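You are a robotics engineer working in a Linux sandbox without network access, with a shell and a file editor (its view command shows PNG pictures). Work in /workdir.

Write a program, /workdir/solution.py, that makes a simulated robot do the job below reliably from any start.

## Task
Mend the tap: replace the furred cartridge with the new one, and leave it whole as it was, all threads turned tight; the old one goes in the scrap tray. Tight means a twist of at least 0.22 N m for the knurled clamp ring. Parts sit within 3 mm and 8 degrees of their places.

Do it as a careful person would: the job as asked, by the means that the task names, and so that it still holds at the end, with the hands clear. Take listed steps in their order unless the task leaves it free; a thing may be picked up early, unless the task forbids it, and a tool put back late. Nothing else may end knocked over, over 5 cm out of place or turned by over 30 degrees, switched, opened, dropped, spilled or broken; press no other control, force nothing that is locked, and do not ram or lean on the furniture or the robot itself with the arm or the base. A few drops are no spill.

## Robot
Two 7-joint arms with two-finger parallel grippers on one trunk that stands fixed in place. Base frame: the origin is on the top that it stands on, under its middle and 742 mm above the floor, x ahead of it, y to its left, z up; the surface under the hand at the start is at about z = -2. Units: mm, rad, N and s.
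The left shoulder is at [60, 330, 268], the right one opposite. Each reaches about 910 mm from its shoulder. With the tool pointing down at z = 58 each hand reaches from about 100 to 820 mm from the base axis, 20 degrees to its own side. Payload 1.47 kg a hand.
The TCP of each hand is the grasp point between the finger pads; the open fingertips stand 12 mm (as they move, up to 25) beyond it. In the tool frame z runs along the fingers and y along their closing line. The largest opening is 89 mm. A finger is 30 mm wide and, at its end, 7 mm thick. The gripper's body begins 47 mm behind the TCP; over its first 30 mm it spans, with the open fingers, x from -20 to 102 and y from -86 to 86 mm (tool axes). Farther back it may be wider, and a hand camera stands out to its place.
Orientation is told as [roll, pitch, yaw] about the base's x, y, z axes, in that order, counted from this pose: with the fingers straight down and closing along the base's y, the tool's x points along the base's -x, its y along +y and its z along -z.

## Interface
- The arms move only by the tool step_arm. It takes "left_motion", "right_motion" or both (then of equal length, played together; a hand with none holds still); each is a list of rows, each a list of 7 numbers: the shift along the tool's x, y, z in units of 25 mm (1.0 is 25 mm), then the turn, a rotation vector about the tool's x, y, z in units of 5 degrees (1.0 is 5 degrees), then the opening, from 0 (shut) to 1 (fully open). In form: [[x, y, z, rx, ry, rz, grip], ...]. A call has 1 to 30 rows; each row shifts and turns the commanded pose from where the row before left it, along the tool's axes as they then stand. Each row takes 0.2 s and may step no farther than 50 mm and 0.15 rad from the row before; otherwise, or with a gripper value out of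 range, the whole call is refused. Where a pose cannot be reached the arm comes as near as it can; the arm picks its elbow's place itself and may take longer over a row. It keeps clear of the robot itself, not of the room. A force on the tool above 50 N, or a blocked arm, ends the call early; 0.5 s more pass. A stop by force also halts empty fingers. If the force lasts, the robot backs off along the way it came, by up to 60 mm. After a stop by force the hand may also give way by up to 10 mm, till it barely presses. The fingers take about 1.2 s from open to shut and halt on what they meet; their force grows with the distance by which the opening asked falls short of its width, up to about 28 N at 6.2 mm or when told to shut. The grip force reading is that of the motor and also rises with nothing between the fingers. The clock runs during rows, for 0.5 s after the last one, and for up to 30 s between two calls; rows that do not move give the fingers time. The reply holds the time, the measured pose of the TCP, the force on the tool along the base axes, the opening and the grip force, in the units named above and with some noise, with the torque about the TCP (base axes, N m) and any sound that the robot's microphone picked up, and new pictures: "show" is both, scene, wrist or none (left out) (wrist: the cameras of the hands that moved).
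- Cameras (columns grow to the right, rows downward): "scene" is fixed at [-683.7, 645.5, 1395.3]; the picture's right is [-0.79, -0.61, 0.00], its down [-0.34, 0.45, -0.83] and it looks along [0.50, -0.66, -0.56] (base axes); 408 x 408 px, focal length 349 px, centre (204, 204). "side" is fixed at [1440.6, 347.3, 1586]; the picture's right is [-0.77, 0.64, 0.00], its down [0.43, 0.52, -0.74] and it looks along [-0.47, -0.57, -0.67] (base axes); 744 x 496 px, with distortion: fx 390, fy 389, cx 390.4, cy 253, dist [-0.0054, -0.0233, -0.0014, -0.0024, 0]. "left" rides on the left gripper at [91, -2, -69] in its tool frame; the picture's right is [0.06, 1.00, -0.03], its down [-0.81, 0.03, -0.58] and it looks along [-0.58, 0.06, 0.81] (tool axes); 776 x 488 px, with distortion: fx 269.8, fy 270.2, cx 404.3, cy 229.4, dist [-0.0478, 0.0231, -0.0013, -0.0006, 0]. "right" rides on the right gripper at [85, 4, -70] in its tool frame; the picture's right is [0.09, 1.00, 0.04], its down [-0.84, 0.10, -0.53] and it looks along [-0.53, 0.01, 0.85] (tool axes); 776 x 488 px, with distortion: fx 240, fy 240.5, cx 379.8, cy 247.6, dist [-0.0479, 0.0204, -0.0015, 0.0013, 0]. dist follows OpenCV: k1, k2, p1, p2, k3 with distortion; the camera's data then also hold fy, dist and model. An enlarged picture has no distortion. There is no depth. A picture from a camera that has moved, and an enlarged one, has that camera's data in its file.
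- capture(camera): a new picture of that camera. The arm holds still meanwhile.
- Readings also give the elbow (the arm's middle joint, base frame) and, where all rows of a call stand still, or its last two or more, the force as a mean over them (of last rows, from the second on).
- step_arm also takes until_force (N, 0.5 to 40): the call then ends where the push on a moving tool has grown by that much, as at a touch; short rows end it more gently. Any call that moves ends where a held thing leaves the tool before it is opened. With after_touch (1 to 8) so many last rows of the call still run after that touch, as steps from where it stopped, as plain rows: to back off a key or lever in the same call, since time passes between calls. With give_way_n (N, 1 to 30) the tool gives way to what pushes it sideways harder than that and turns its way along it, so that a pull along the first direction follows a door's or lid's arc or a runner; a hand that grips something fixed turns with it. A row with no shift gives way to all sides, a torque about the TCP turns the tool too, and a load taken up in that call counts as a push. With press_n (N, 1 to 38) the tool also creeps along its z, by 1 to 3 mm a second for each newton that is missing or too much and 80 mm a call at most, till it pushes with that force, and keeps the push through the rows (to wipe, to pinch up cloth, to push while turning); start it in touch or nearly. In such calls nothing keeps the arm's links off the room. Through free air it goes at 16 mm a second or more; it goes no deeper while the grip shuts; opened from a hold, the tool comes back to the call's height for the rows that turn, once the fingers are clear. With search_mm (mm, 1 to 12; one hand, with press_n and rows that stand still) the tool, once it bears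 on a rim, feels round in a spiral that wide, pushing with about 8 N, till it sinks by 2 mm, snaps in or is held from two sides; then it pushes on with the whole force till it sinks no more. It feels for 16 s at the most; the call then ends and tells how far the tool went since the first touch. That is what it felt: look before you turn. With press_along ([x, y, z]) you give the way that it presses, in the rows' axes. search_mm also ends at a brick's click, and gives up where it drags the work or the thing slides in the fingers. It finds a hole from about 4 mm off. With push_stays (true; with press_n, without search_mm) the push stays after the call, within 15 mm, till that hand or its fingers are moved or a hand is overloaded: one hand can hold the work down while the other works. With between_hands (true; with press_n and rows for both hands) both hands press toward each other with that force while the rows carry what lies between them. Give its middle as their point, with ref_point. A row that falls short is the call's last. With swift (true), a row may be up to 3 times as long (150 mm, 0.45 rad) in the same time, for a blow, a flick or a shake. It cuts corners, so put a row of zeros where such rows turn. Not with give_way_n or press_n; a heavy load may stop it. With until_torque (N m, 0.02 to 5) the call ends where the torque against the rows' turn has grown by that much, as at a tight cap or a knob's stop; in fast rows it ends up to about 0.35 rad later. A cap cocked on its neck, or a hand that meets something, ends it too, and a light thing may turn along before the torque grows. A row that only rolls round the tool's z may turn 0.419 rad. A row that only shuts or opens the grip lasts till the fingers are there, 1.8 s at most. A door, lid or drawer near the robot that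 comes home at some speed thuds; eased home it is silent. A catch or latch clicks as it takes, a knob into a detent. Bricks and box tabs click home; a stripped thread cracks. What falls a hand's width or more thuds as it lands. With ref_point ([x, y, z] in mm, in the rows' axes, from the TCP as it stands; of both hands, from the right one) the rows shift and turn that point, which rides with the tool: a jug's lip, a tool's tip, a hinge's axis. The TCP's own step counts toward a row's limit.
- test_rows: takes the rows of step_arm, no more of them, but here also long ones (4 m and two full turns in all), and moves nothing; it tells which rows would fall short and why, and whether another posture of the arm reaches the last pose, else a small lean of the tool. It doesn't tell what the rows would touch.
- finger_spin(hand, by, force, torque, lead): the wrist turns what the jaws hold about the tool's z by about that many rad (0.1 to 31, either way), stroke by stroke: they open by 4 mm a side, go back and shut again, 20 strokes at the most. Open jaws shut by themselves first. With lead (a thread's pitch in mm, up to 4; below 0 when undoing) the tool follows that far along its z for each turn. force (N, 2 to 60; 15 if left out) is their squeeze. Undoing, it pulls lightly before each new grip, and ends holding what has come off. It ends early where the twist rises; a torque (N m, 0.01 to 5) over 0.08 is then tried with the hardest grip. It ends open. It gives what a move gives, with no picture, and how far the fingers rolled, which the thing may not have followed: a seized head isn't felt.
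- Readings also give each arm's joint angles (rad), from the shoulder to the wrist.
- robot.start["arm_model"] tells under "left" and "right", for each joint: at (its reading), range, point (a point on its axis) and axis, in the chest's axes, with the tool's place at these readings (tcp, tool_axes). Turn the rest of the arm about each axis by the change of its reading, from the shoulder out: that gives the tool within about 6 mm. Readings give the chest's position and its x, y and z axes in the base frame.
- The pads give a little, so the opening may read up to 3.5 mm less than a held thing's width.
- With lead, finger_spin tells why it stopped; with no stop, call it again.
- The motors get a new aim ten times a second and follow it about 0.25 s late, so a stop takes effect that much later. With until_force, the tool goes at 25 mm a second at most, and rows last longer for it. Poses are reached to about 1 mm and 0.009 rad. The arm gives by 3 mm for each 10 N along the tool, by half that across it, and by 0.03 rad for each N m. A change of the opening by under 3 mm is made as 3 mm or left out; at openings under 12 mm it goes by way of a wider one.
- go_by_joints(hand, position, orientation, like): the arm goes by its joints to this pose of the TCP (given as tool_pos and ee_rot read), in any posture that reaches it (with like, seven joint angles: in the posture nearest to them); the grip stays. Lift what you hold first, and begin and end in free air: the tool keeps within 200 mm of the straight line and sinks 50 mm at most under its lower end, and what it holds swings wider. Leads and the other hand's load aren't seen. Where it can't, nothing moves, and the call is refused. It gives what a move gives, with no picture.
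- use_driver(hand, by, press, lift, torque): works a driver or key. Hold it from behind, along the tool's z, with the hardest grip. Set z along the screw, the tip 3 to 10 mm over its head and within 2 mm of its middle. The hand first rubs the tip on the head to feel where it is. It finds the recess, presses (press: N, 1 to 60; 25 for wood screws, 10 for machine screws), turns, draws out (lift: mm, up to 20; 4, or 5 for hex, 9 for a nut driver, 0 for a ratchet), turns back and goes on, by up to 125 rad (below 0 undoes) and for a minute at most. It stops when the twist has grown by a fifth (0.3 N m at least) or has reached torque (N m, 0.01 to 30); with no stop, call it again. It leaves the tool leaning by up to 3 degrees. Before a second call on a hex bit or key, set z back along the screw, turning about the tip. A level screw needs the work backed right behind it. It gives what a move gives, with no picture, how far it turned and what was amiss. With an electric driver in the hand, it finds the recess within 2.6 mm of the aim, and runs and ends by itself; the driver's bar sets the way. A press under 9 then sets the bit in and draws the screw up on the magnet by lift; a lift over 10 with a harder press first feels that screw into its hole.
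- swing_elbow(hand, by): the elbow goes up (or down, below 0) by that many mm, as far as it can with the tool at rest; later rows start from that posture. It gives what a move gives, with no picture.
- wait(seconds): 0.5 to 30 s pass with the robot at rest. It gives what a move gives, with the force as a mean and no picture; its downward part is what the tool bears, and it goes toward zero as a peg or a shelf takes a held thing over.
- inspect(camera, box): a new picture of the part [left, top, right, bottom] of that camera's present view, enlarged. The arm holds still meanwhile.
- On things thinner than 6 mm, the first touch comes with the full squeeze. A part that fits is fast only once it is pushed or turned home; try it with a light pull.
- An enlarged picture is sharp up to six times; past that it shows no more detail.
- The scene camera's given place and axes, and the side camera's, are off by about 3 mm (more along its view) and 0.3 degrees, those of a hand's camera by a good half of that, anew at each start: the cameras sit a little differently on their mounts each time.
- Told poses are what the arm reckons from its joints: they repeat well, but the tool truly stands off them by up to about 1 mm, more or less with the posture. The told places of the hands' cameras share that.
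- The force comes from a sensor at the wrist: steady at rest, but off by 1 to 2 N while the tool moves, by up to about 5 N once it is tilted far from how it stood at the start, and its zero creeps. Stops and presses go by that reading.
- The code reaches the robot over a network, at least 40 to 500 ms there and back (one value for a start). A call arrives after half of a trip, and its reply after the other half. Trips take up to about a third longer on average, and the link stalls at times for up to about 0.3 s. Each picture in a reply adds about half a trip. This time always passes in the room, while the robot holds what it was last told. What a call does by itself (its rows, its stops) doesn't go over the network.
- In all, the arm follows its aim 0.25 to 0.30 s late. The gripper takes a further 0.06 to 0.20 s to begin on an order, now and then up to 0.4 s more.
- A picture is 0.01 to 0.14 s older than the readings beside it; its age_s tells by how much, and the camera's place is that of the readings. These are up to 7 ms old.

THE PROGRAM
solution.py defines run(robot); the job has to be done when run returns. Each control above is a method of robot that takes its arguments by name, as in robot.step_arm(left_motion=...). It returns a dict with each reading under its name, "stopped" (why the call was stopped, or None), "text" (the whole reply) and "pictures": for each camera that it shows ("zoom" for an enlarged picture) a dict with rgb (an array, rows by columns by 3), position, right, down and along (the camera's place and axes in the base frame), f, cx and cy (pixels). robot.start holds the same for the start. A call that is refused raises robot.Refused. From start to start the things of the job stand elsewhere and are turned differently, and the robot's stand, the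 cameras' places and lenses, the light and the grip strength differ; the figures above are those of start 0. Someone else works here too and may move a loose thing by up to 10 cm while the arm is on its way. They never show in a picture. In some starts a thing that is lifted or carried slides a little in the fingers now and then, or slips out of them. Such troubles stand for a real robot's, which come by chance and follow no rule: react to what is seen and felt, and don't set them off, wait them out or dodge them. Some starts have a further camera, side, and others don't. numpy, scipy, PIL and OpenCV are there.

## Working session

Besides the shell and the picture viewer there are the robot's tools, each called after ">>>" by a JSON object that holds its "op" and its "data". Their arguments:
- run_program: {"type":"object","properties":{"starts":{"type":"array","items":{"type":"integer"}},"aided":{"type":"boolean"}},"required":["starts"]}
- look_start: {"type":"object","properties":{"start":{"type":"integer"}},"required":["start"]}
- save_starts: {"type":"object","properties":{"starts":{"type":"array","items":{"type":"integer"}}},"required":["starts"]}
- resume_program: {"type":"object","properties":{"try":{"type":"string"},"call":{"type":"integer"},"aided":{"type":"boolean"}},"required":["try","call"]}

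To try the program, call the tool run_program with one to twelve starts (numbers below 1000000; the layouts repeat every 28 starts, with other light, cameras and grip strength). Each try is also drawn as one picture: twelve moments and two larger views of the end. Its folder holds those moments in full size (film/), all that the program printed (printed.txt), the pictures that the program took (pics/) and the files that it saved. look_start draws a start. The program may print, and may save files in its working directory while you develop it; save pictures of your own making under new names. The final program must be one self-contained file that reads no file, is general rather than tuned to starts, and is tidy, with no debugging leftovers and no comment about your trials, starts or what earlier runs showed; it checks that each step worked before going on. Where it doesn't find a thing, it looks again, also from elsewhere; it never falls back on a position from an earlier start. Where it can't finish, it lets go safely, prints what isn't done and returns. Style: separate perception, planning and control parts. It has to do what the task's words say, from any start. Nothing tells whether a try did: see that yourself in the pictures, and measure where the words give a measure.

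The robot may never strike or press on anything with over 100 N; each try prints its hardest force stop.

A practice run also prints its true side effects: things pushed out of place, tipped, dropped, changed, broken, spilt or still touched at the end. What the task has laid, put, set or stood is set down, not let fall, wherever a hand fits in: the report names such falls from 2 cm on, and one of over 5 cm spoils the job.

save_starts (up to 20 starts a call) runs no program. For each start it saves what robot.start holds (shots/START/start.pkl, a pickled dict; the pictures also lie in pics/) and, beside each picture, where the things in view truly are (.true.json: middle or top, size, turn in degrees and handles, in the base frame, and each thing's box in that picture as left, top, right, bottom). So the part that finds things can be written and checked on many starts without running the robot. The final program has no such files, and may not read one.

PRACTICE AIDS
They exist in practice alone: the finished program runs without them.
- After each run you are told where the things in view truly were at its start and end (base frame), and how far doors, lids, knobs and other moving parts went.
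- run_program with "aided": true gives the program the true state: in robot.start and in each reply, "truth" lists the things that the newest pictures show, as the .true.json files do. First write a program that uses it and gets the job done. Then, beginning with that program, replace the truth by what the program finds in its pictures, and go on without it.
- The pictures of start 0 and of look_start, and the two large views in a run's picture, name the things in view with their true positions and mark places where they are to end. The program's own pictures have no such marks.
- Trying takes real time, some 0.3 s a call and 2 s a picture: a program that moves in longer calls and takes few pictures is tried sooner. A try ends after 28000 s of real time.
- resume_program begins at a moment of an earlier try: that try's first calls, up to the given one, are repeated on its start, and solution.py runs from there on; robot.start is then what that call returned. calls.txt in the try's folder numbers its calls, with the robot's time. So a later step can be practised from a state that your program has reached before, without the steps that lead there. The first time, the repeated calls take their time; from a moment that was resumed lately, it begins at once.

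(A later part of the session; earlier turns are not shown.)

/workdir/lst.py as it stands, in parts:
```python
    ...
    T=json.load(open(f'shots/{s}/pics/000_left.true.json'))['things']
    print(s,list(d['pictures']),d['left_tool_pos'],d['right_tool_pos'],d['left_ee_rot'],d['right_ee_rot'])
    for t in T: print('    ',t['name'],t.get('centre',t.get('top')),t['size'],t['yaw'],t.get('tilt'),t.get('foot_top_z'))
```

```bash
cd /workdir; mkdir -p v; cat > mont.py <<'E'
import sys,cv2,numpy as np
def mont(files,out,cols=3,scale=1.0,labels=None):
    ims=[]
    for i,f in enumerate(files):
        im=cv2.imread(f) if isinstance(f,str) else f.copy()
        if scale!=1: im=cv2.resize(im,None,fx=scale,fy=scale,interpolation=cv2.INTER_AREA if scale<1 else cv2.INTER_CUBIC)
        t=labels[i] if labels else ('/'.join(f.split('/')[-3:]).replace('pics/','') if isinstance(f,str) else str(i))
        cv2.putText(im,t,(3,14),0,0.45,(0,255,255),1)
        ims.append(im)
    h=max(i.shape[0] for i in ims);w=max(i.shape[1] for i in ims)
    rows=(len(ims)+cols-1)//cols
    M=np.zeros((rows*h,cols*w,3),np.uint8)
    for k,i in enumerate(ims): M[k//cols*h:k//cols*h+i.shape[0],k%cols*w:k%cols*w+i.shape[1]]=i
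    cv2.imwrite(out,M)
if __name__=='__main__':
    mont(sys.argv[4:],sys.argv[1],int(sys.argv[2]),float(sys.argv[3]))
E
python3 mont.py v/a.png 4 1 shots/{1,2,3,5,6,8,10,12,14,18,19,27}/pics/000_scene.png; python3 mont.py v/b.png 3 0.66 shots/{1,2,3,4,7,8,10,12,13,19,22,26}/pics/000_right.png
```

```text
(no output)
```

View /workdir/v/a.png

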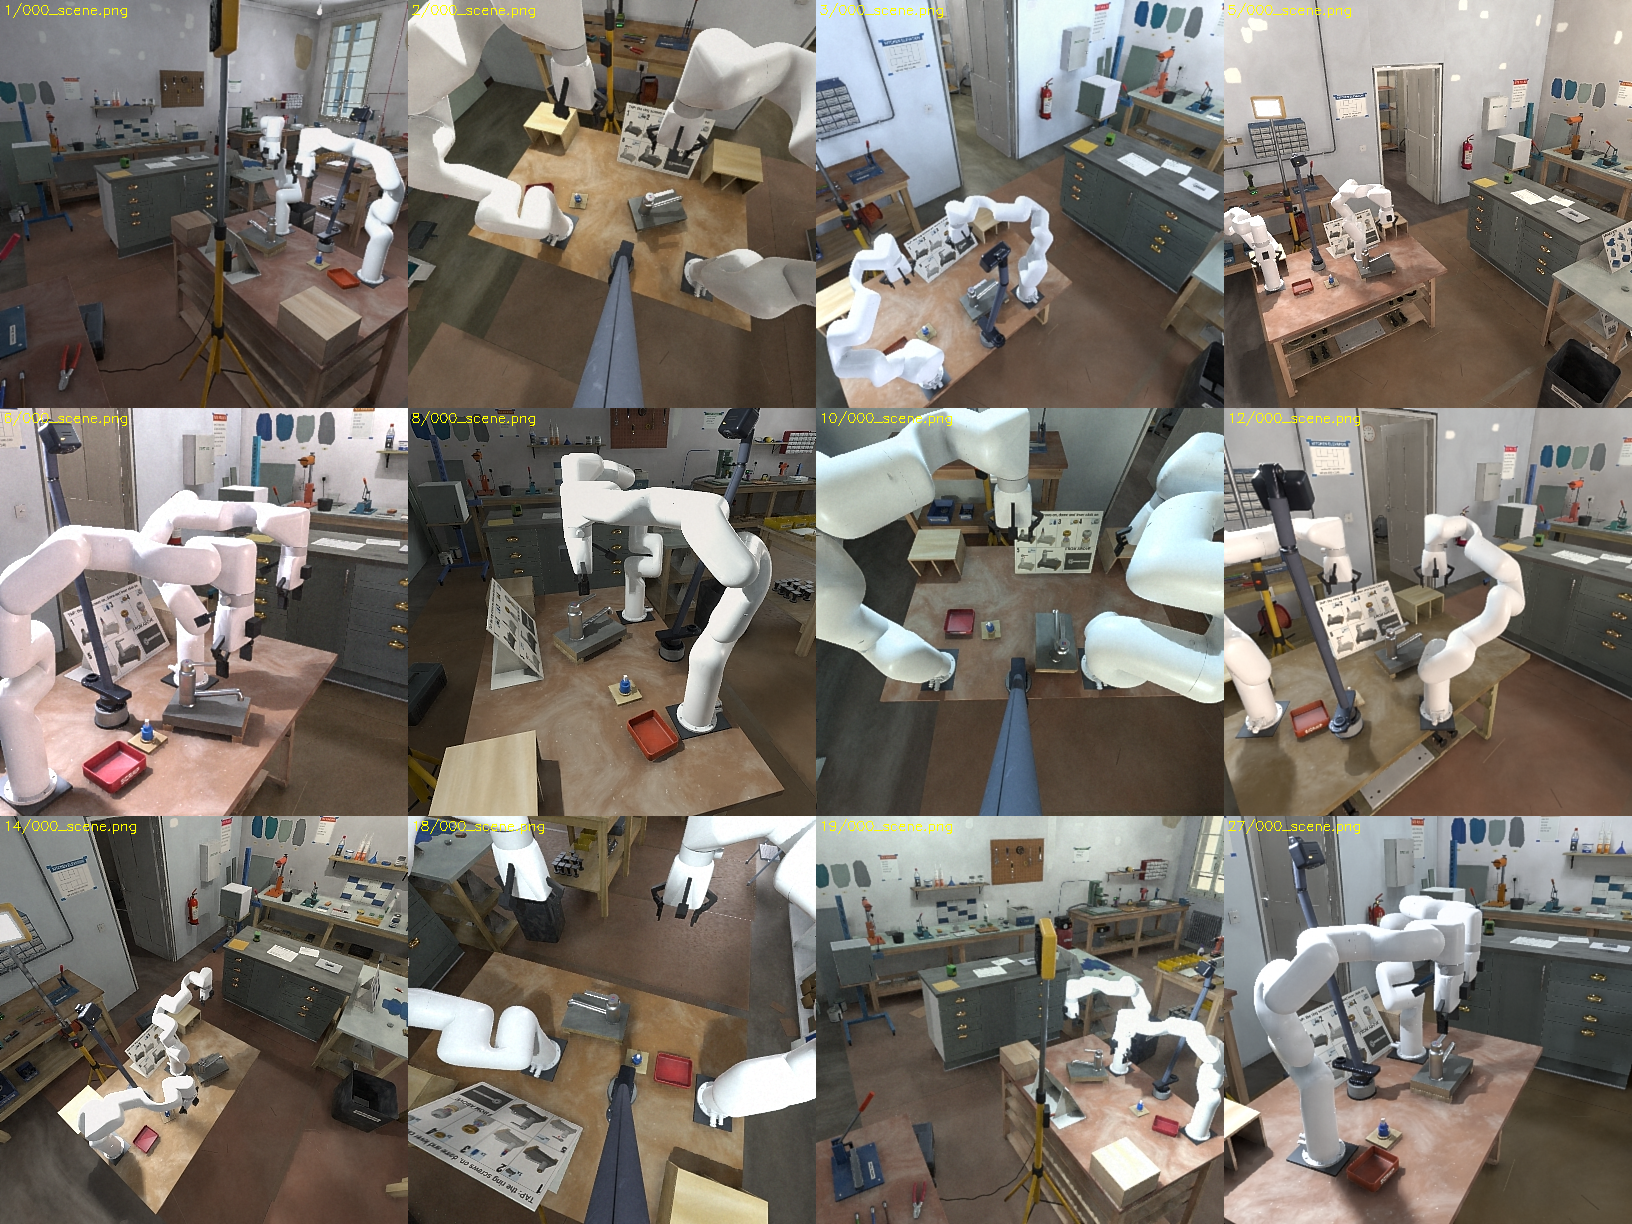

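View /workdir/v/b.png

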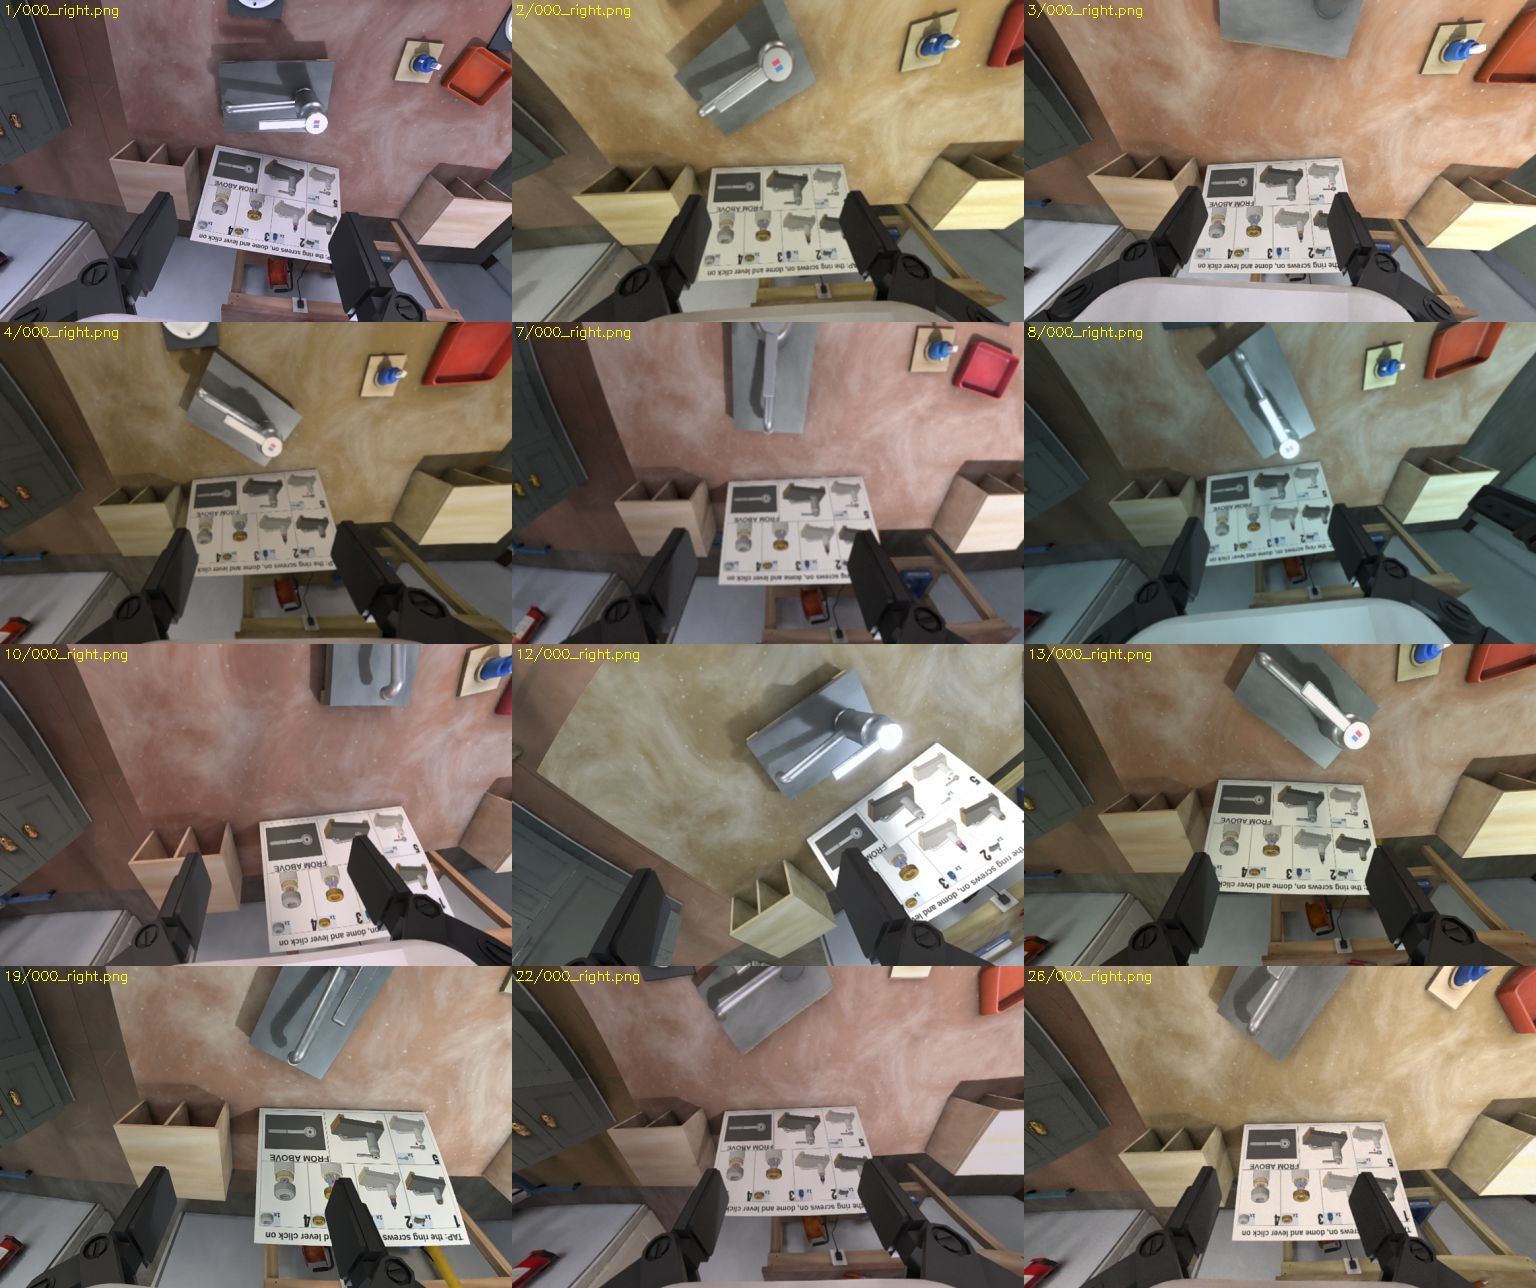

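```bash
cd /workdir; mkdir -p dev; cat > dev/base.py <<'E'
import math, pickle
import numpy as np, cv2
from scipy.spatial.transform import Rotation as Rot
R0=np.diag([-1.,1.,-1.])
def down(yaw,pitch=0.,roll=0.):
    return Rot.from_euler('xyz',[roll,pitch,yaw]).as_matrix()@R0
class Arm:
    def __init__(s,robot,hand):
        s.robot=robot;s.hand=hand;s.last=robot.start;s.sync()
    def sync(s):
        s.p=s.pos.copy();s.R=s.rot.copy();s.g=min(1,s.width/89.)
    @property
    def pos(s): return np.array(s.last[s.hand+'_tool_pos'],float)
    @property
    def rot(s): return Rot.from_euler('xyz',s.last[s.hand+'_ee_rot']).as_matrix()@R0
    @property
    def width(s): return s.last[s.hand+'_width']
    def rep(s,tag=''):
        r=s.last;h=s.hand
        print(tag,'t',r['clock'],'cmd',s.p.round(1),'pos',r[h+'_tool_pos'],'rot',r[h+'_ee_rot'],'F',r[h+'_ft_force'],'T',r[h+'_torque'],'w',r[h+'_width'],'gf',r[h+'_gripper_force'],'j7',r[h+'_joint angles'][6],'stop',r['stopped'])
        ex=[l for l in r['text'].split('\n') if not l.startswith(('left_','right_','clock','chest'))]
        if ex: print('     ',' | '.join(ex)[:700])
    def rows(s,p,R,g,step=40.,ang=0.14):
        p=np.array(p,float)
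        rv=Rot.from_matrix(s.R.T@R).as_rotvec()
        n=max(1,int(math.ceil(max(np.linalg.norm(p-s.p)/step,np.linalg.norm(rv)/ang))))
        d=(p-s.p)/n;dR=Rot.from_rotvec(rv/n).as_matrix();out=[];Rc=s.R
        for i in range(n):
            out.append([*(Rc.T@d/25),*(np.degrees(rv/n)/5),g]);Rc=Rc@dR
        s.p=p;s.R=R;s.g=g
        return [[float(v) for v in r] for r in out]
    def send(s,rows,**k):
        for i in range(0,len(rows),30):
            s.last=s.robot.step_arm(**{s.hand+'_motion':rows[i:i+30]},**k)
            if s.last['stopped']: break
        if s.last['stopped'] or k.get('press_n') or k.get('give_way_n'):
            g=s.g;s.sync();s.g=g
        return s.last
    def move(s,p=None,R=None,g=None,step=40.,ang=.14,still=0,**k):
        rows=s.rows(s.p if p is None else p,s.R if R is None else R,s.g if g is None else g,step,ang)
        return s.send(rows+[[0]*6+[s.g]]*still,**k)
    def grip(s,mm):
        s.g=float(np.clip(mm/89.,0,1));return s.send([[0]*6+[s.g]]*2)
def truth(r):
    return {t['name']:t for t in r.get('truth',[])} if isinstance(r.get('truth',[]),list) else {t['name']:t for t in r['truth']['things']}
def proj(pic,P):
    d=np.array(P,float)-pic['position'];z=d@pic['along']
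    return np.array([pic['cx']+pic['f']*(d@pic['right'])/z,pic['cy']+pic['f']*(d@pic['down'])/z]),z
def zoom(robot,hand,pic,P,rad):
    c,z=proj(pic,P);h=rad*pic['f']/z
    H,W=pic['rgb'].shape[:2]
    return robot.inspect(camera=hand,box=[int(max(0,c[0]-h)),int(max(0,c[1]-h)),int(min(W,c[0]+h)),int(min(H,c[1]+h))])
def cam_in_tool(a,pic):
    R=a.rot
    return R.T@(pic['position']-a.pos),R.T@pic['along']
def aim(a,ct,P,yaw,pitch,dist):
    R=down(yaw,pitch)
    return np.array(P)-R@ct[1]*dist-R@ct[0],R
E
cat > dev/e1.py <<'E'
def run(robot):
    print(robot.start.get('truth'))
    print([x for x in dir(robot) if not x.startswith('_')])
    a=Arm(robot,'right');l=Arm(robot,'left')
    T=truth(robot.start)
    ct=cam_in_tool(a,robot.start['pictures']['right'])
    l.move([350,400,400]);l.rep()
    p,R=aim(a,ct,[626,-249,130],0,-0.45,300);p=p+[0,0,40]
    a.move(p,down(0,-0.7));a.rep('leaf')
    r=robot.capture(camera='right');pic=r['pictures']['right']
    print(r['text'])
    for y in (-110,0,110):
        z=zoom(robot,'right',pic,[626,-249+y,130],150)
    print(z['text'],{k:v for k,v in z['pictures']['zoom'].items() if k!='rgb'},z['pictures']['zoom']['rgb'].shape)
    D=np.array(T['tap dome']['centre'])+[0,0,15]
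    a.move([300,-200,400],down(0))
    for yaw,pitch,dist in ((0,0.55,180),(0,0,190),(-1.57,0,190),(-1.57,-0.7,190),(-0.8,-0.8,200)):
        p,R=aim(a,ct,D,yaw,pitch,dist);p[2]=max(p[2],270)
        a.move(p,R);a.rep('tap')
        pic=robot.capture(camera='right')['pictures']['right'];zoom(robot,'right',pic,D,70)
    a.move([300,0,380],down(0))
    D=np.array(T['new cartridge']['centre'])
    for yaw,pitch,dist in ((0,0.55,170),(0.7,0,170),(1.57,0,170),(2.6,-0.4,170)):
        p,R=aim(a,ct,D,yaw,pitch,dist);p[2]=max(p[2],120)
        a.move(p,R);a.rep('cart')
        pic=robot.capture(camera='right')['pictures']['right'];zoom(robot,'right',pic,D,55)
        a.move(p+[0,0,150])
E
cat dev/base.py dev/e1.py > solution.py
```

```text
(no output)
```

>>> {"op": "run_program", "data": {"starts": [0], "aided": true}}

```text
start 0: the program ran to its end; ended at 34 s after 39 calls; force stops 0; side effects: none; picture: runs/003_start0/film.png
truly, at the start (base frame, mm): mixer tap middle [259.0, -230.0, 80.0], turned -98.0 degrees; new cartridge middle [193.0, 71.0, 43.0], turned 38.0 degrees; tap dome middle [268.0, -163.0, 164.0], turned -98.0 degrees; tap lever middle [263.0, -202.0, 198.0], turned -98.0 degrees; scrap tray top [194.0, 239.0, 2.0], turned -90.0 degrees; tap leaflet middle [626.0, -249.0, 130.0], turned -91.0 degrees
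truly, at the end (base frame, mm): mixer tap middle [259.0, -230.0, 80.0], turned -98.0 degrees; new cartridge middle [193.0, 71.0, 43.0], turned 38.0 degrees; tap dome middle [268.0, -163.0, 164.0], turned -98.0 degrees; tap lever middle [263.0, -202.0, 198.0], turned -98.0 degrees; scrap tray top [194.0, 239.0, 2.0], turned -90.0 degrees; cartridge stand middle [192.0, 73.0, 7.0], turned -91.0 degrees; scrap tray middle [194.0, 239.0, 15.0], turned -90.0 degrees
ition': array([ 369. , -254.4,  302.4]), 'right': array([-0.0478,  0.9952, -0.0854]), 'down': array([0.3057, 0.096 , 0.9473]), 'along': array([ 0.9509,  0.0192, -0.3088]), 'f': 477.5, 'cx': 198.0, 'cy': 361.6, 'age_s': 0.021} (487, 776, 3)
tap t 7.9 cmd [ 302.8 -170.1  270. ] pos [302.7, -170.7, 269.4] rot [-0.005, 0.552, 0.0] F [-0.1, -0.2, -1.6] T [0.0, 0.09, -0.01] w 88.8 gf 0.1 j7 -2.491 stop None
      right joints allow a turn about the tool's z of: [5.76, -1.92]
tap t 9.5 cmd [ 253.1 -170.2  270. ] pos [253.0, -171.2, 270.4] rot [0.0, 0.0, -0.004] F [-0.3, 0.4, 0.0] T [-0.06, -0.05, 0.0] w 88.8 gf 0.0 j7 -2.1 stop None
      right joints allow a turn about the tool's z of: [6.283, -2.269]
tap t 12.6 cmd [ 260.8 -148.1  270. ] pos [260.9, -147.8, 269.8] rot [0.002, -0.003, -1.572] F [-0.2, 0.0, -0.1] T [0.01, -0.04, 0.01] w 88.8 gf 0.0 j7 -0.766 stop None
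      right joints allow a turn about the tool's z of: [4.712, -3.665]
tap t 14.4 cmd [260.7 -93.1 270. ] pos [260.5, -92.7, 270.1] rot [0.004, -0.7, -1.571] F [0.1, -0.7, -0.6] T [0.01, 0.01, -0.01] w 88.8 gf 0.1 j7 -0.442 stop None
      right joints allow a turn about the tool's z of: [3.491, -2.618]
tap t 16.4 cmd [ 203.3 -106.9  270. ] pos [203.0, -107.1, 269.8] rot [0.003, -0.801, -0.805] F [-0.7, -1.0, 0.4] T [0.14, -0.03, 0.14] w 88.8 gf 0.0 j7 -0.824 stop None
      right joints allow a turn about the tool's z of: [5.236, -2.269]
cart t 20.7 cmd [227.9  64.1 120. ] pos [227.9, 64.1, 119.4] rot [0.0, 0.55, 0.002] F [0.1, 0.0, -1.6] T [0.01, 0.12, -0.01] w 88.8 gf 0.0 j7 -2.498 stop None
      right joints allow a turn about the tool's z of: [5.934, -0.524]
cart t 25.0 cmd [194.1  62.9 120. ] pos [194.5, 62.9, 119.7] rot [0.0, -0.004, 0.701] F [-0.6, 0.8, 0.1] T [-0.11, -0.1, 0.01] w 88.8 gf 0.0 j7 -2.599 stop None
      right joints allow a turn about the tool's z of: [5.585, -0.349]
cart t 29.6 cmd [199.9  66.6 120. ] pos [199.7, 66.3, 120.4] rot [0.001, 0.005, 1.57] F [-0.1, -0.2, -0.1] T [0.03, -0.01, 0.01] w 88.8 gf 0.0 j7 -3.065 stop None
      right joints allow a turn about the tool's z of: [6.283, -0.349]
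cart t 32.6 cmd [224.7  60.  120. ] pos [210.1, 63.2, 199.2] rot [0.052, -0.188, 2.035] F [0.0, 0.2, -0.4] T [-0.01, -0.02, -0.01] w 88.8 gf 0.1 j7 -3.058 stop None
      right hand out of reach, approached as far as the arm can: row 4 (row 4: joint 1, 7 at its end (1 is at the shoulder); short by 5.0 mm and 0.035 rad) | right joints allow a turn about the tool's z of: [6.283, 0.0]
```

```bash
cd /workdir; ls runs/003_start0 runs/003_start0/pics; head -c 5000 runs/003_start0/printed.txt; head -20 runs/003_start0/calls.txt
```

```text
runs/003_start0:
calls.txt
film
film.png
pics
printed.txt
solution.py

runs/003_start0/pics:
000_left.json
000_left.png
000_right.json
000_right.png
000_scene.json
000_scene.png
000_side.json
000_side.png
003_right.json
003_right.png
004_zoom.json
004_zoom.png
005_zoom.json
005_zoom.png
006_zoom.json
006_zoom.png
010_right.json
010_right.png
011_zoom.json
011_zoom.png
013_right.json
013_right.png
014_zoom.json
014_zoom.png
017_right.json
017_right.png
018_zoom.json
018_zoom.png
020_right.json
020_right.png
021_zoom.json
021_zoom.png
023_right.json
023_right.png
024_zoom.json
024_zoom.png
028_right.json
028_right.png
029_zoom.json
029_zoom.png
033_right.json
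033_right.png
034_zoom.json
034_zoom.png
037_right.json
037_right.png
038_zoom.json
038_zoom.png
042_right.json
042_right.png
043_zoom.json
043_zoom.png
[{'name': 'mixer tap', 'centre': [259.0, -230.0, 80.0], 'size': [250.0, 163.0, 165.0], 'yaw': -98.0, 'tilt': 0, 'foot_top_z': [-2.0, 163.0]}, {'name': 'new cartridge', 'centre': [193.0, 71.0, 43.0], 'size': [33.0, 36.0, 67.0], 'yaw': 38.0, 'tilt': 0, 'foot_top_z': [9.0, 77.0]}, {'name': 'tap dome', 'centre': [268.0, -163.0, 164.0], 'size': [54.0, 54.0, 29.0], 'yaw': -98.0, 'tilt': 0, 'foot_top_z': [150.0, 179.0]}, {'name': 'tap lever', 'centre': [263.0, -202.0, 198.0], 'size': [121.0, 42.0, 34.0], 'yaw': -98.0, 'tilt': 0, 'foot_top_z': [182.0, 215.0]}, {'name': 'scrap tray', 'top': [194.0, 239.0, 2.0], 'size': [123.0, 94.0], 'yaw': -90.0}, {'name': 'tap leaflet', 'centre': [626.0, -249.0, 130.0], 'size': [420.0, 193.0, 265.0], 'yaw': -91.0, 'tilt': 0, 'foot_top_z': [-2.0, 263.0]}]
['Refused', 'start']
 t 2.6 cmd [350. 400. 400.] pos [349.3, 400.1, 400.6] rot [-0.003, -0.002, 0.0] F [-0.1, -0.1, 0.0] T [0.01, -0.01, 0.01] w 88.8 gf 0.0 j7 -2.951 stop None
      left joints allow a turn about the tool's z of: [1.222, -6.283]
leaf t 4.4 cmd [ 480.1 -257.9  304.1] pos [479.7, -258.3, 303.5] rot [0.0, -0.698, 0.002] F [-1.1, 0.1, 0.6] T [-0.01, -0.07, 0.02] w 88.8 gf 0.1 j7 -2.128 stop None
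      right joints allow a turn about the tool's z of: [6.283, -1.047]
taken
1.99 times; it has an f, cx and cy of its own {'position': array([ 369. , -254.4,  302.4]), 'right': array([-0.0478,  0.9952, -0.0854]), 'down': array([0.3057, 0.096 , 0.9473]), 'along': array([ 0.9509,  0.0192, -0.3088]), 'f': 477.5, 'cx': 198.0, 'cy': 361.6, 'age_s': 0.021} (487, 776, 3)
tap t 7.9 cmd [ 302.8 -170.1  270. ] pos [302.7, -170.7, 269.4] rot [-0.005, 0.552, 0.0] F [-0.1, -0.2, -1.6] T [0.0, 0.09, -0.01] w 88.8 gf 0.1 j7 -2.491 stop None
      right joints allow a turn about the tool's z of: [5.76, -1.92]
tap t 9.5 cmd [ 253.1 -170.2  270. ] pos [253.0, -171.2, 270.4] rot [0.0, 0.0, -0.004] F [-0.3, 0.4, 0.0] T [-0.06, -0.05, 0.0] w 88.8 gf 0.0 j7 -2.1 stop None
      right joints allow a turn about the tool's z of: [6.283, -2.269]
tap t 12.6 cmd [ 260.8 -148.1  270. ] pos [260.9, -147.8, 269.8] rot [0.002, -0.003, -1.572] F [-0.2, 0.0, -0.1] T [0.01, -0.04, 0.01] w 88.8 gf 0.0 j7 -0.766 stop None
      right joints allow a turn about the tool's z of: [4.712, -3.665]
tap t 14.4 cmd [260.7 -93.1 270. ] pos [260.5, -92.7, 270.1] rot [0.004, -0.7, -1.571] F [0.1, -0.7, -0.6] T [0.01, 0.01, -0.01] w 88.8 gf 0.1 j7 -0.442 stop None
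      right joints allow a turn about the tool's z of: [3.491, -2.618]
tap t 16.4 cmd [ 203.3 -106.9  270. ] pos [203.0, -107.1, 269.8] rot [0.003, -0.801, -0.805] F [-0.7, -1.0, 0.4] T [0.14, -0.03, 0.14] w 88.8 gf 0.0 j7 -0.824 stop None
      right joints allow a turn about the tool's z of: [5.236, -2.269]
cart t 20.7 cmd [227.9  64.1 120. ] pos [227.9, 64.1, 119.4] rot [0.0, 0.55, 0.002] F [0.1, 0.0, -1.6] T [0.01, 0.12, -0.01] w 88.8 gf 0.0 j7 -2.498 stop None
      right joints allow a turn about the tool's z of: [5.934, -0.524]
cart t 25.0 cmd [194.1  62.9 120. ] pos [194.5, 62.9, 119.7] rot [0.0, -0.004, 0.701] F [-0.6, 0.8, 0.1] T [-0.11, -0.1, 0.01] w 88.8 gf 0.0 j7 -2.599 stop None
      right joints allow a turn about the tool's z of: [5.585, -0.349]
cart t 29.6 cmd [199.9  66.6 120. ] pos [199.7, 66.3, 120.4] rot [0.001, 0.005, 1.57] F [-0.1, -0.2, -0.1] T [0.03, -0.01, 0.01] w 88.8 gf 0.0 j7 -3.065 stop None
      right joints allow a turn about the tool's z of: [6.283, -0.349]
cart t 32.6 cmd [224.7  60.  120. ] pos [210.1, 63.2, 199.2] rot [0.052, -0.188, 2.035] F [0.0, 0.2, -0.4] T [-0.01, -0.02, -0.01] w 88.8 gf 0.1 j7 -3.058 stop None
      right hand out of reach, approached as far as the arm can: row 4 (row 4: joint 1, 7 at its end (1 is at the shoulder); short by 5.0 mm and 0.035 rad) | right joints allow a turn about the tool's z of: [6.283, 0.0]
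1 2.6 s step_arm
2 4.4 s step_arm
3 4.5 s capture
4 4.5 s inspect
5 4.6 s inspect
6 4.7 s inspect
7 6.5 s step_arm
8 7.9 s step_arm
9 8.0 s capture
10 8.1 s inspect
11 9.5 s step_arm
12 9.5 s capture
13 9.6 s inspect
14 12.6 s step_arm
15 12.7 s capture
16 12.8 s inspect
17 14.4 s step_arm
18 14.4 s capture
19 14.5 s inspect
20 16.4 s step_arm
```

```bash
cd /workdir; P=runs/003_start0/pics; python3 -c "
import cv2,mont
mont.mont([cv2.rotate(cv2.imread('$P/00%d_%s.png'%(i,n)),cv2.ROTATE_180) for i,n in ((3,'right'),(4,'zoom'),(5,'zoom'),(6,'zoom'))],'v/a.png',2)"; python3 mont.py v/b.png 2 1 $P/{010_right,011_zoom,014_zoom,018_zoom,021_zoom,024_zoom}.png;  python3 mont.py v/c.png 2 1 $P/{028_right,029_zoom,034_zoom,038_zoom}.png
```

```text
(no output)
```

View /workdir/v/a.png

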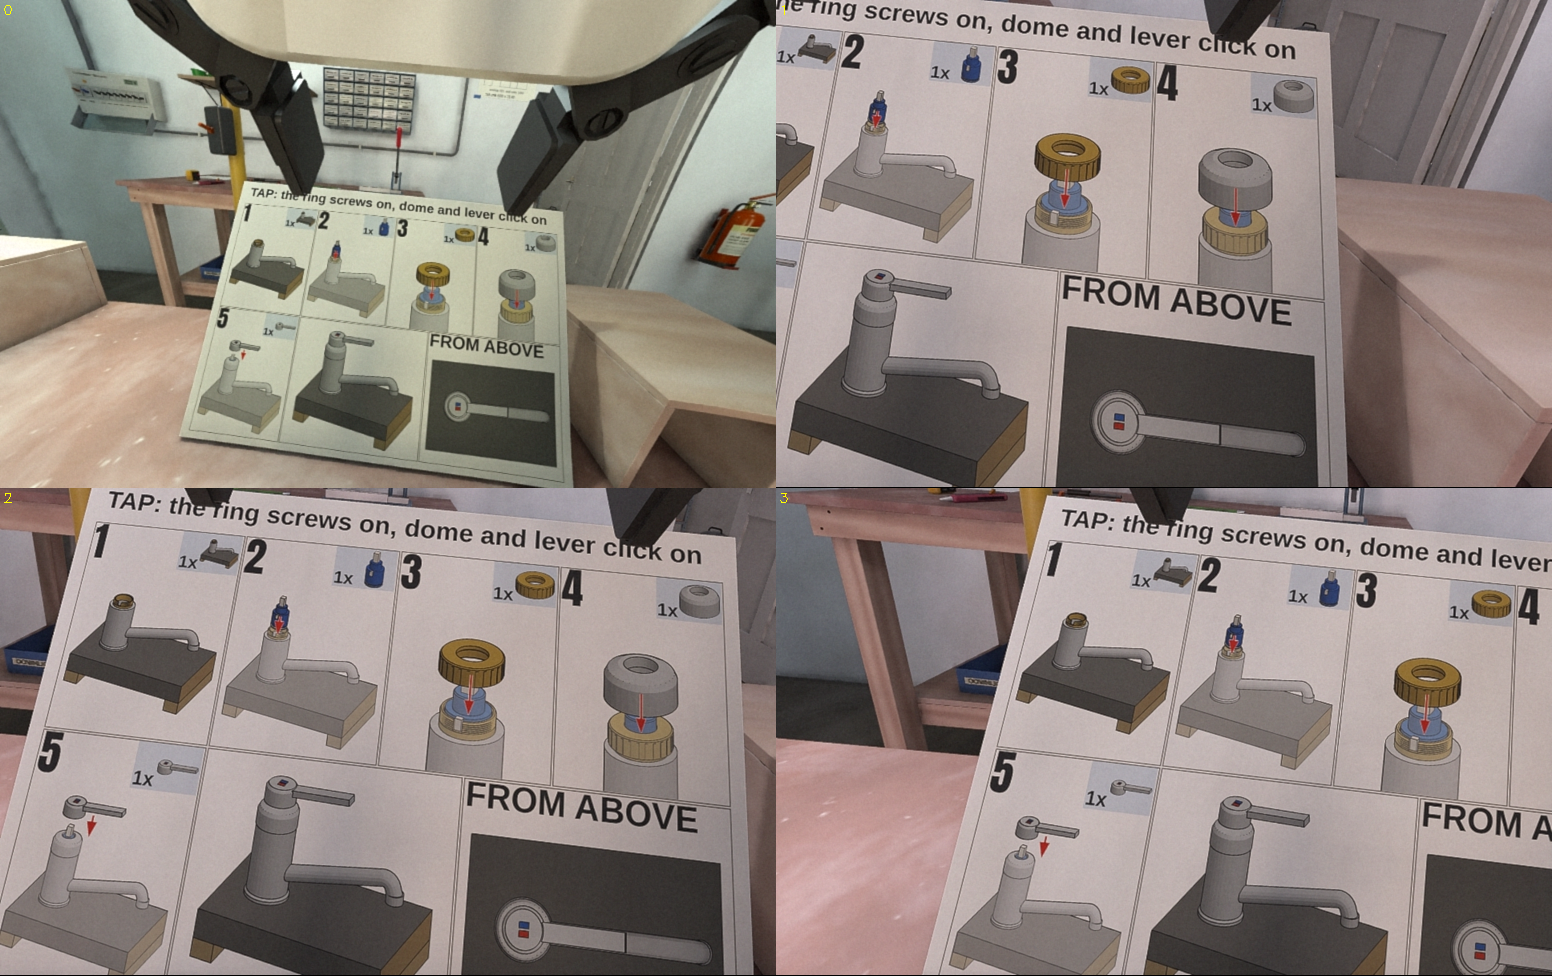

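View /workdir/v/b.png

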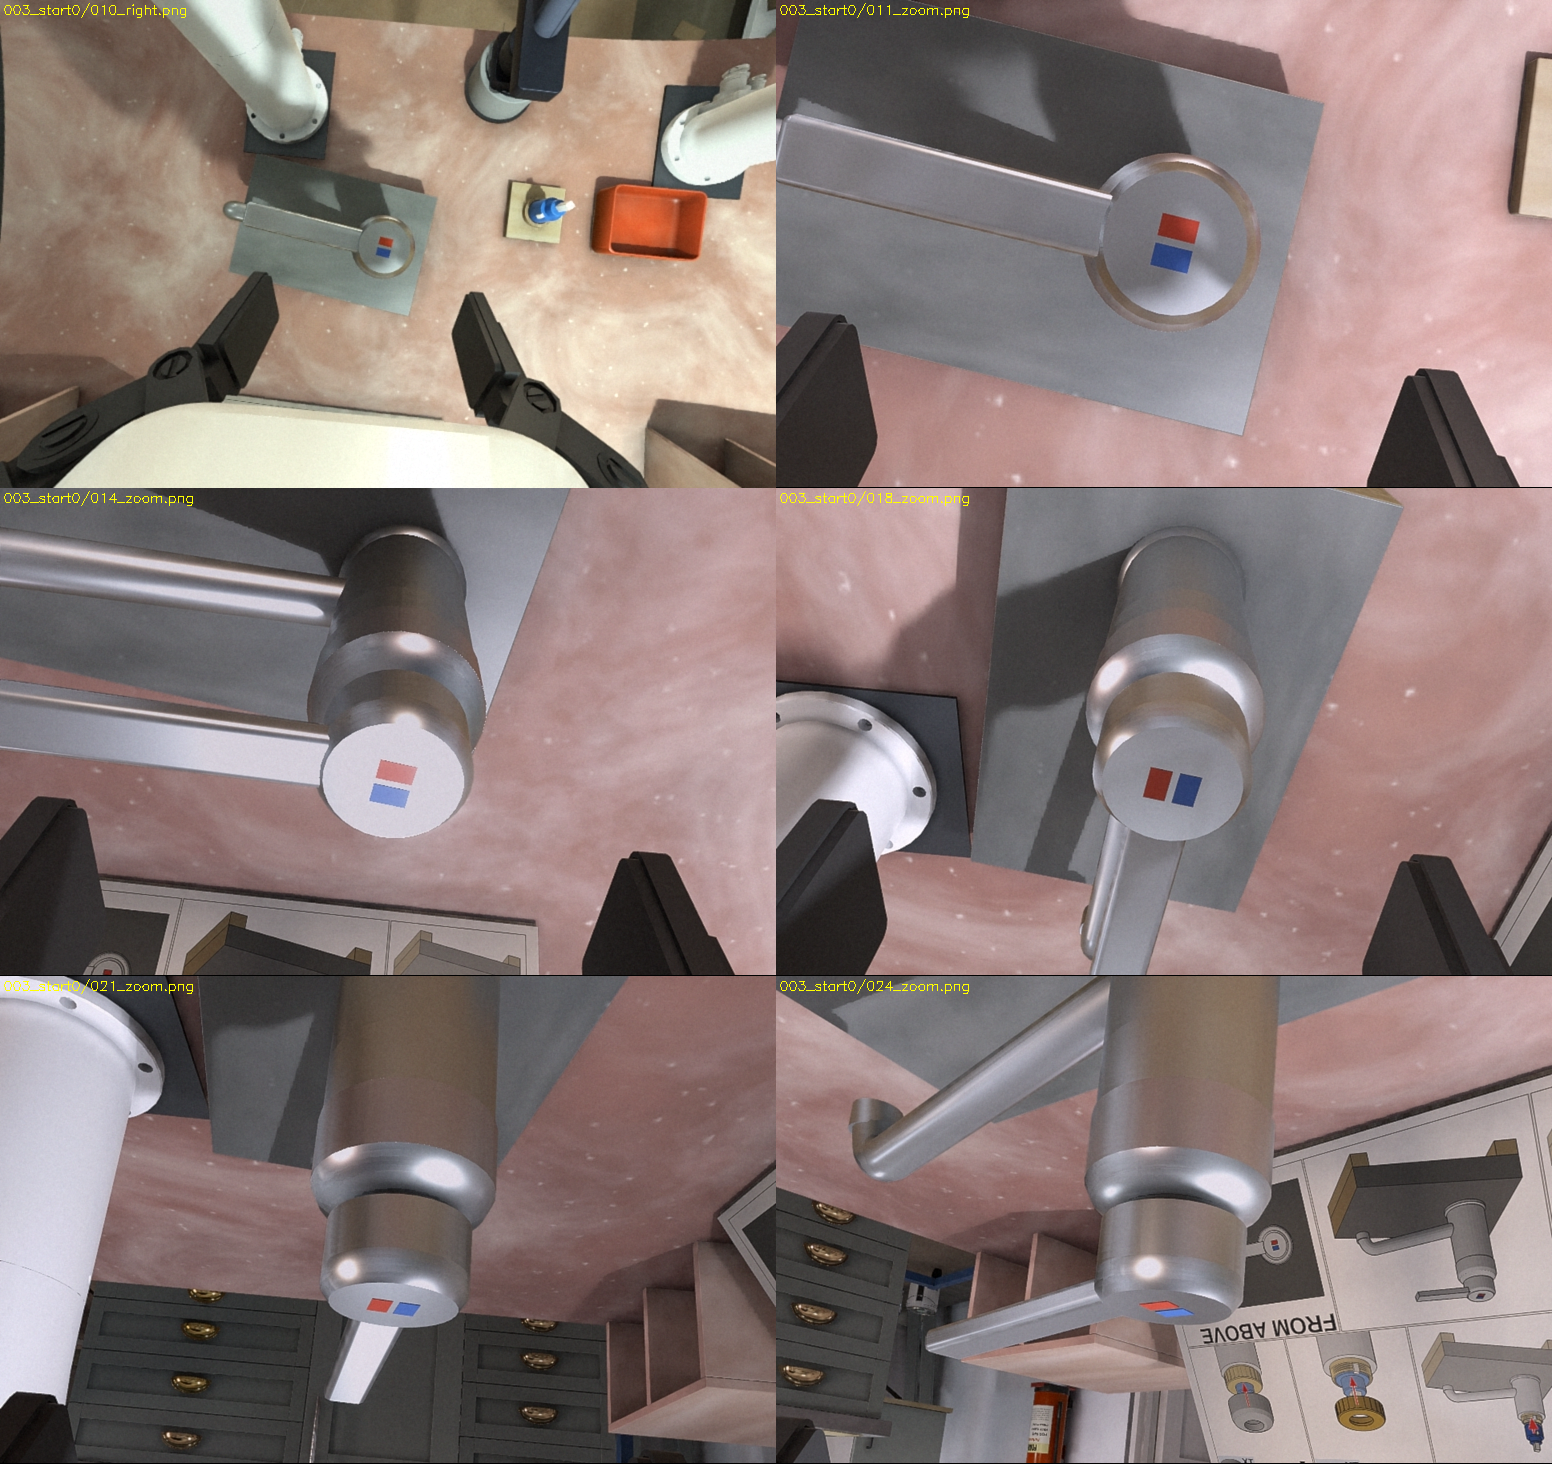

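View /workdir/v/c.png

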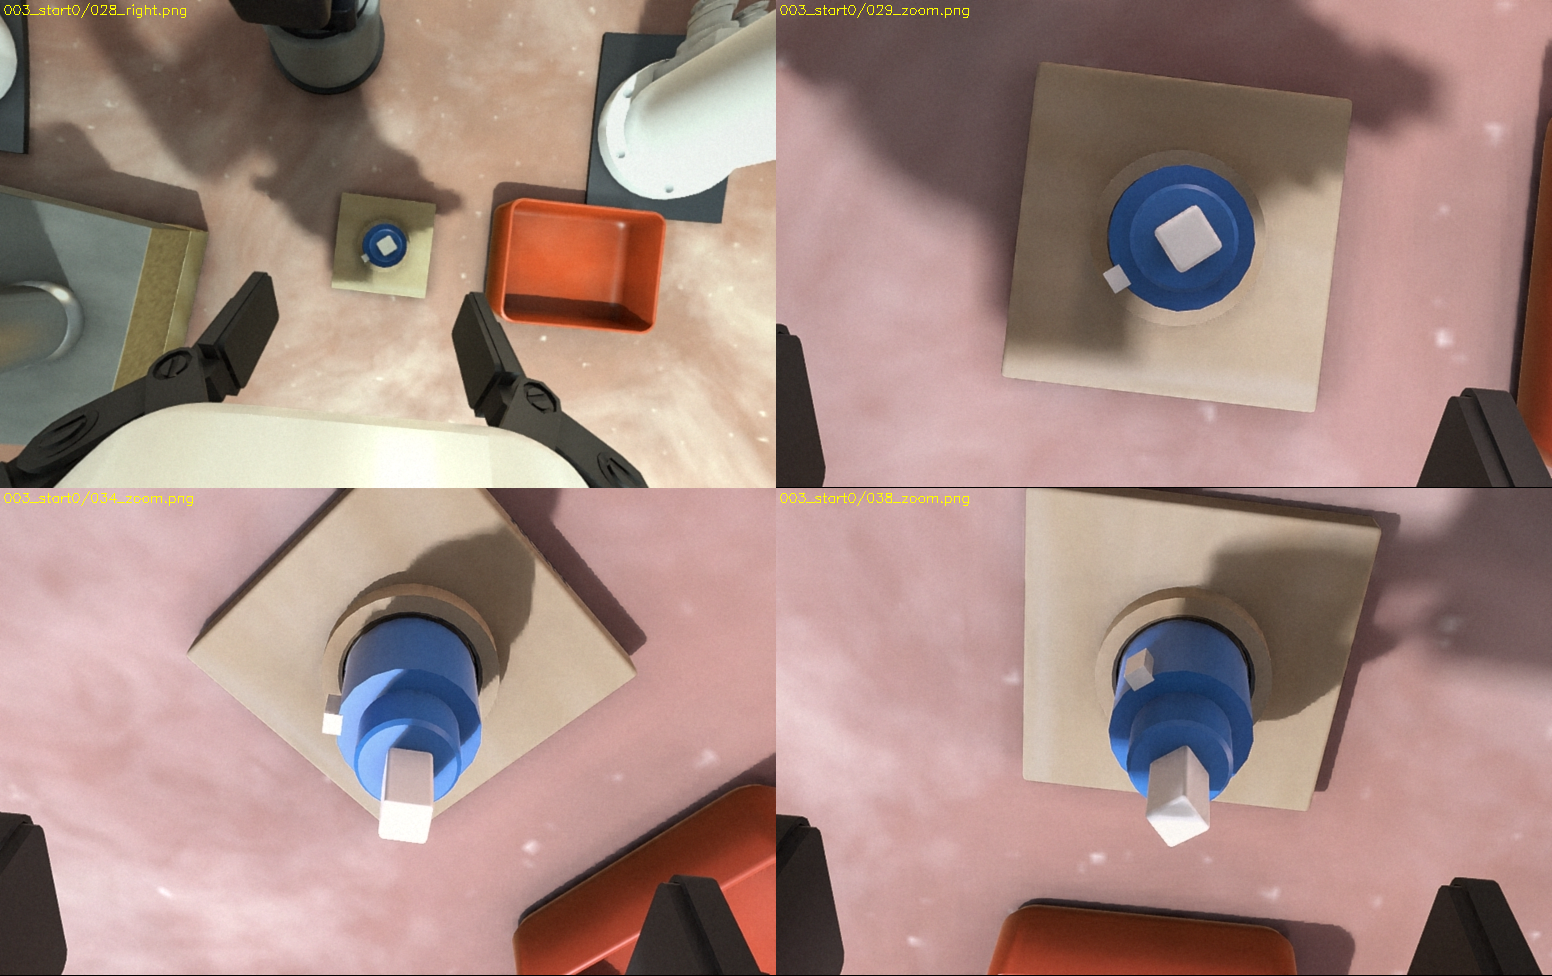

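```bash
cd /workdir; cat >> dev/base.py <<'E'
def tip(w): return 12+math.sqrt(55**2-(35.465-(88.9-w)/2)**2)-42.04
def shot(robot,a,P,rad=60,tag=''):
    r=robot.capture(camera=a.hand);pic=r['pictures'][a.hand]
    z=zoom(robot,a.hand,pic,P,rad)
    print('SHOT',tag)
    for t in r.get('truth',[]):
        if t['name'] not in ('tap leaflet',): print('       ',t)
    return truth(r)
E
cat > dev/e2.py <<'E'
def run(robot):
    a=Arm(robot,'right');l=Arm(robot,'left')
    T=truth(robot.start)
    l.move([350,400,400])
    x,y,_=T['tap dome']['centre'];yaw=math.radians(T['tap dome']['yaw']);R=down(yaw)
    a.move([x,y,280],R);a.move([x,y,185+tip(42)],g=.7,step=15);a.rep('at lever')
    a.grip(0);a.rep('grip')
    for i in range(12):
        a.move(a.p+[0,0,1.5],still=2);a.rep('pull')
    a.move([x,y,290],step=15);a.rep('up');shot(robot,a,[x,y,200],90,'lever off')
    a.move([430,-60,290]);a.move([430,-60,45]);a.move([430,-60,15],step=2,until_force=4);a.rep('set')
    a.grip(70);a.move([430,-60,100],g=1);shot(robot,a,[430,-60,20],70,'lever down')
    a.move([430,-60,260]);a.move([x,y,260]);shot(robot,a,[x,y,180],50,'dome')
    a.move([x,y,153+tip(54)],step=15);a.grip(0);a.rep('grip dome')
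    for i in range(12):
        a.move(a.p+[0,0,1.5],still=2);a.rep('pull')
    a.move([x,y,270],step=15);a.rep('up');shot(robot,a,[x,y,200],90,'dome off')
    a.move([400,50,270]);a.move([400,50,45]);a.move([400,50,15],step=2,until_force=4);a.rep('set')
    a.grip(80);a.move([400,50,100],g=1);shot(robot,a,[400,50,20],50,'dome down')
    a.move([400,50,260]);a.move([x,y,250]);shot(robot,a,[x,y,175],45,'ring')
    a.move([x,y+70,250],down(yaw,-.7));shot(robot,a,[x,y,175],45,'ring')
    a.move([x,y,250],R)
E
cat dev/base.py dev/e2.py > solution.py
```

```text
(no output)
```

>>> {"op": "run_program", "data": {"starts": [0], "aided": true}}

```text
start 0: the program ran to its end; ended at 75 s after 62 calls; force stops 0; side effects: none; picture: runs/004_start0/film.png
truly, at the start (base frame, mm): mixer tap middle [259.0, -230.0, 80.0], turned -98.0 degrees; new cartridge middle [193.0, 71.0, 43.0], turned 38.0 degrees; tap dome middle [268.0, -163.0, 164.0], turned -98.0 degrees; tap lever middle [263.0, -202.0, 198.0], turned -98.0 degrees; scrap tray top [194.0, 239.0, 2.0], turned -90.0 degrees; tap leaflet middle [626.0, -249.0, 130.0], turned -91.0 degrees
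truly, at the end (base frame, mm): mixer tap middle [258.0, -228.0, 80.0], turned -98.0 degrees; new cartridge middle [193.0, 71.0, 43.0], turned 38.0 degrees; knurled clamp ring middle [267.0, -162.0, 161.0], turned -22.0 degrees; tap dome middle [400.0, 51.0, 12.0], turned -98.0 degrees; tap lever middle [424.0, -99.0, 15.0], turned -98.0 degrees; furred cartridge middle [266.0, -161.0, 163.0], turned -98.0 degrees; scrap tray top [194.0, 239.0, 2.0], turned -90.0 degrees; cartridge stand middle [192.0, 73.0, 7.0], turned -91.0 degrees; tap leaflet middle [626.0, -249.0, 130.0], turned -91.0 degrees
134.0, 103.0, 35.0], 'yaw': -90.0, 'tilt': 0, 'foot_top_z': [-2.0, 32.0]}
SHOT ring
        {'name': 'mixer tap', 'centre': [258.0, -228.0, 80.0], 'size': [250.0, 163.0, 165.0], 'yaw': -98.0, 'tilt': 0, 'foot_top_z': [-2.0, 163.0]}
        {'name': 'new cartridge', 'centre': [193.0, 71.0, 43.0], 'size': [33.0, 36.0, 67.0], 'yaw': 38.0, 'tilt': 0, 'foot_top_z': [9.0, 77.0]}
        {'name': 'knurled clamp ring', 'centre': [267.0, -162.0, 161.0], 'size': [46.0, 46.0, 15.0], 'yaw': -22.0, 'tilt': 0, 'foot_top_z': [153.0, 168.0]}
        {'name': 'tap dome', 'centre': [400.0, 51.0, 12.0], 'size': [54.0, 54.0, 29.0], 'yaw': -98.0, 'tilt': 0, 'foot_top_z': [-2.0, 27.0]}
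        {'name': 'tap lever', 'centre': [424.0, -99.0, 15.0], 'size': [121.0, 42.0, 34.0], 'yaw': -98.0, 'tilt': 0, 'foot_top_z': [-2.0, 32.0]}
        {'name': 'furred cartridge', 'centre': [266.0, -161.0, 163.0], 'size': [33.0, 36.0, 67.0], 'yaw': -98.0, 'tilt': 0, 'foot_top_z': [129.0, 197.0]}
        {'name': 'scrap tray', 'top': [194.0, 239.0, 2.0], 'size': [123.0, 94.0], 'yaw': -90.0}
        {'name': 'cartridge stand', 'centre': [192.0, 73.0, 7.0], 'size': [86.0, 86.0, 19.0], 'yaw': -91.0, 'tilt': 0, 'foot_top_z': [-2.0, 17.0]}
SHOT ring
        {'name': 'mixer tap', 'centre': [258.0, -228.0, 80.0], 'size': [250.0, 163.0, 165.0], 'yaw': -98.0, 'tilt': 0, 'foot_top_z': [-2.0, 163.0]}
        {'name': 'new cartridge', 'centre': [193.0, 71.0, 43.0], 'size': [33.0, 36.0, 67.0], 'yaw': 38.0, 'tilt': 0, 'foot_top_z': [9.0, 77.0]}
        {'name': 'knurled clamp ring', 'centre': [267.0, -162.0, 161.0], 'size': [46.0, 46.0, 15.0], 'yaw': -22.0, 'tilt': 0, 'foot_top_z': [153.0, 168.0]}
        {'name': 'tap dome', 'centre': [400.0, 51.0, 12.0], 'size': [54.0, 54.0, 29.0], 'yaw': -98.0, 'tilt': 0, 'foot_top_z': [-2.0, 27.0]}
        {'name': 'tap lever', 'centre': [424.0, -99.0, 15.0], 'size': [121.0, 42.0, 34.0], 'yaw': -98.0, 'tilt': 0, 'foot_top_z': [-2.0, 32.0]}
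        {'name': 'furred cartridge', 'centre': [266.0, -161.0, 163.0], 'size': [33.0, 36.0, 67.0], 'yaw': -98.0, 'tilt': 0, 'foot_top_z': [129.0, 197.0]}
        {'name': 'scrap tray', 'top': [194.0, 239.0, 2.0], 'size': [123.0, 94.0], 'yaw': -90.0}
        {'name': 'cartridge stand', 'centre': [192.0, 73.0, 7.0], 'size': [86.0, 86.0, 19.0], 'yaw': -91.0, 'tilt': 0, 'foot_top_z': [-2.0, 17.0]}
        {'name': 'scrap tray', 'centre': [194.0, 239.0, 15.0], 'size': [134.0, 103.0, 35.0], 'yaw': -90.0, 'tilt': 0, 'foot_top_z': [-2.0, 32.0]}
```

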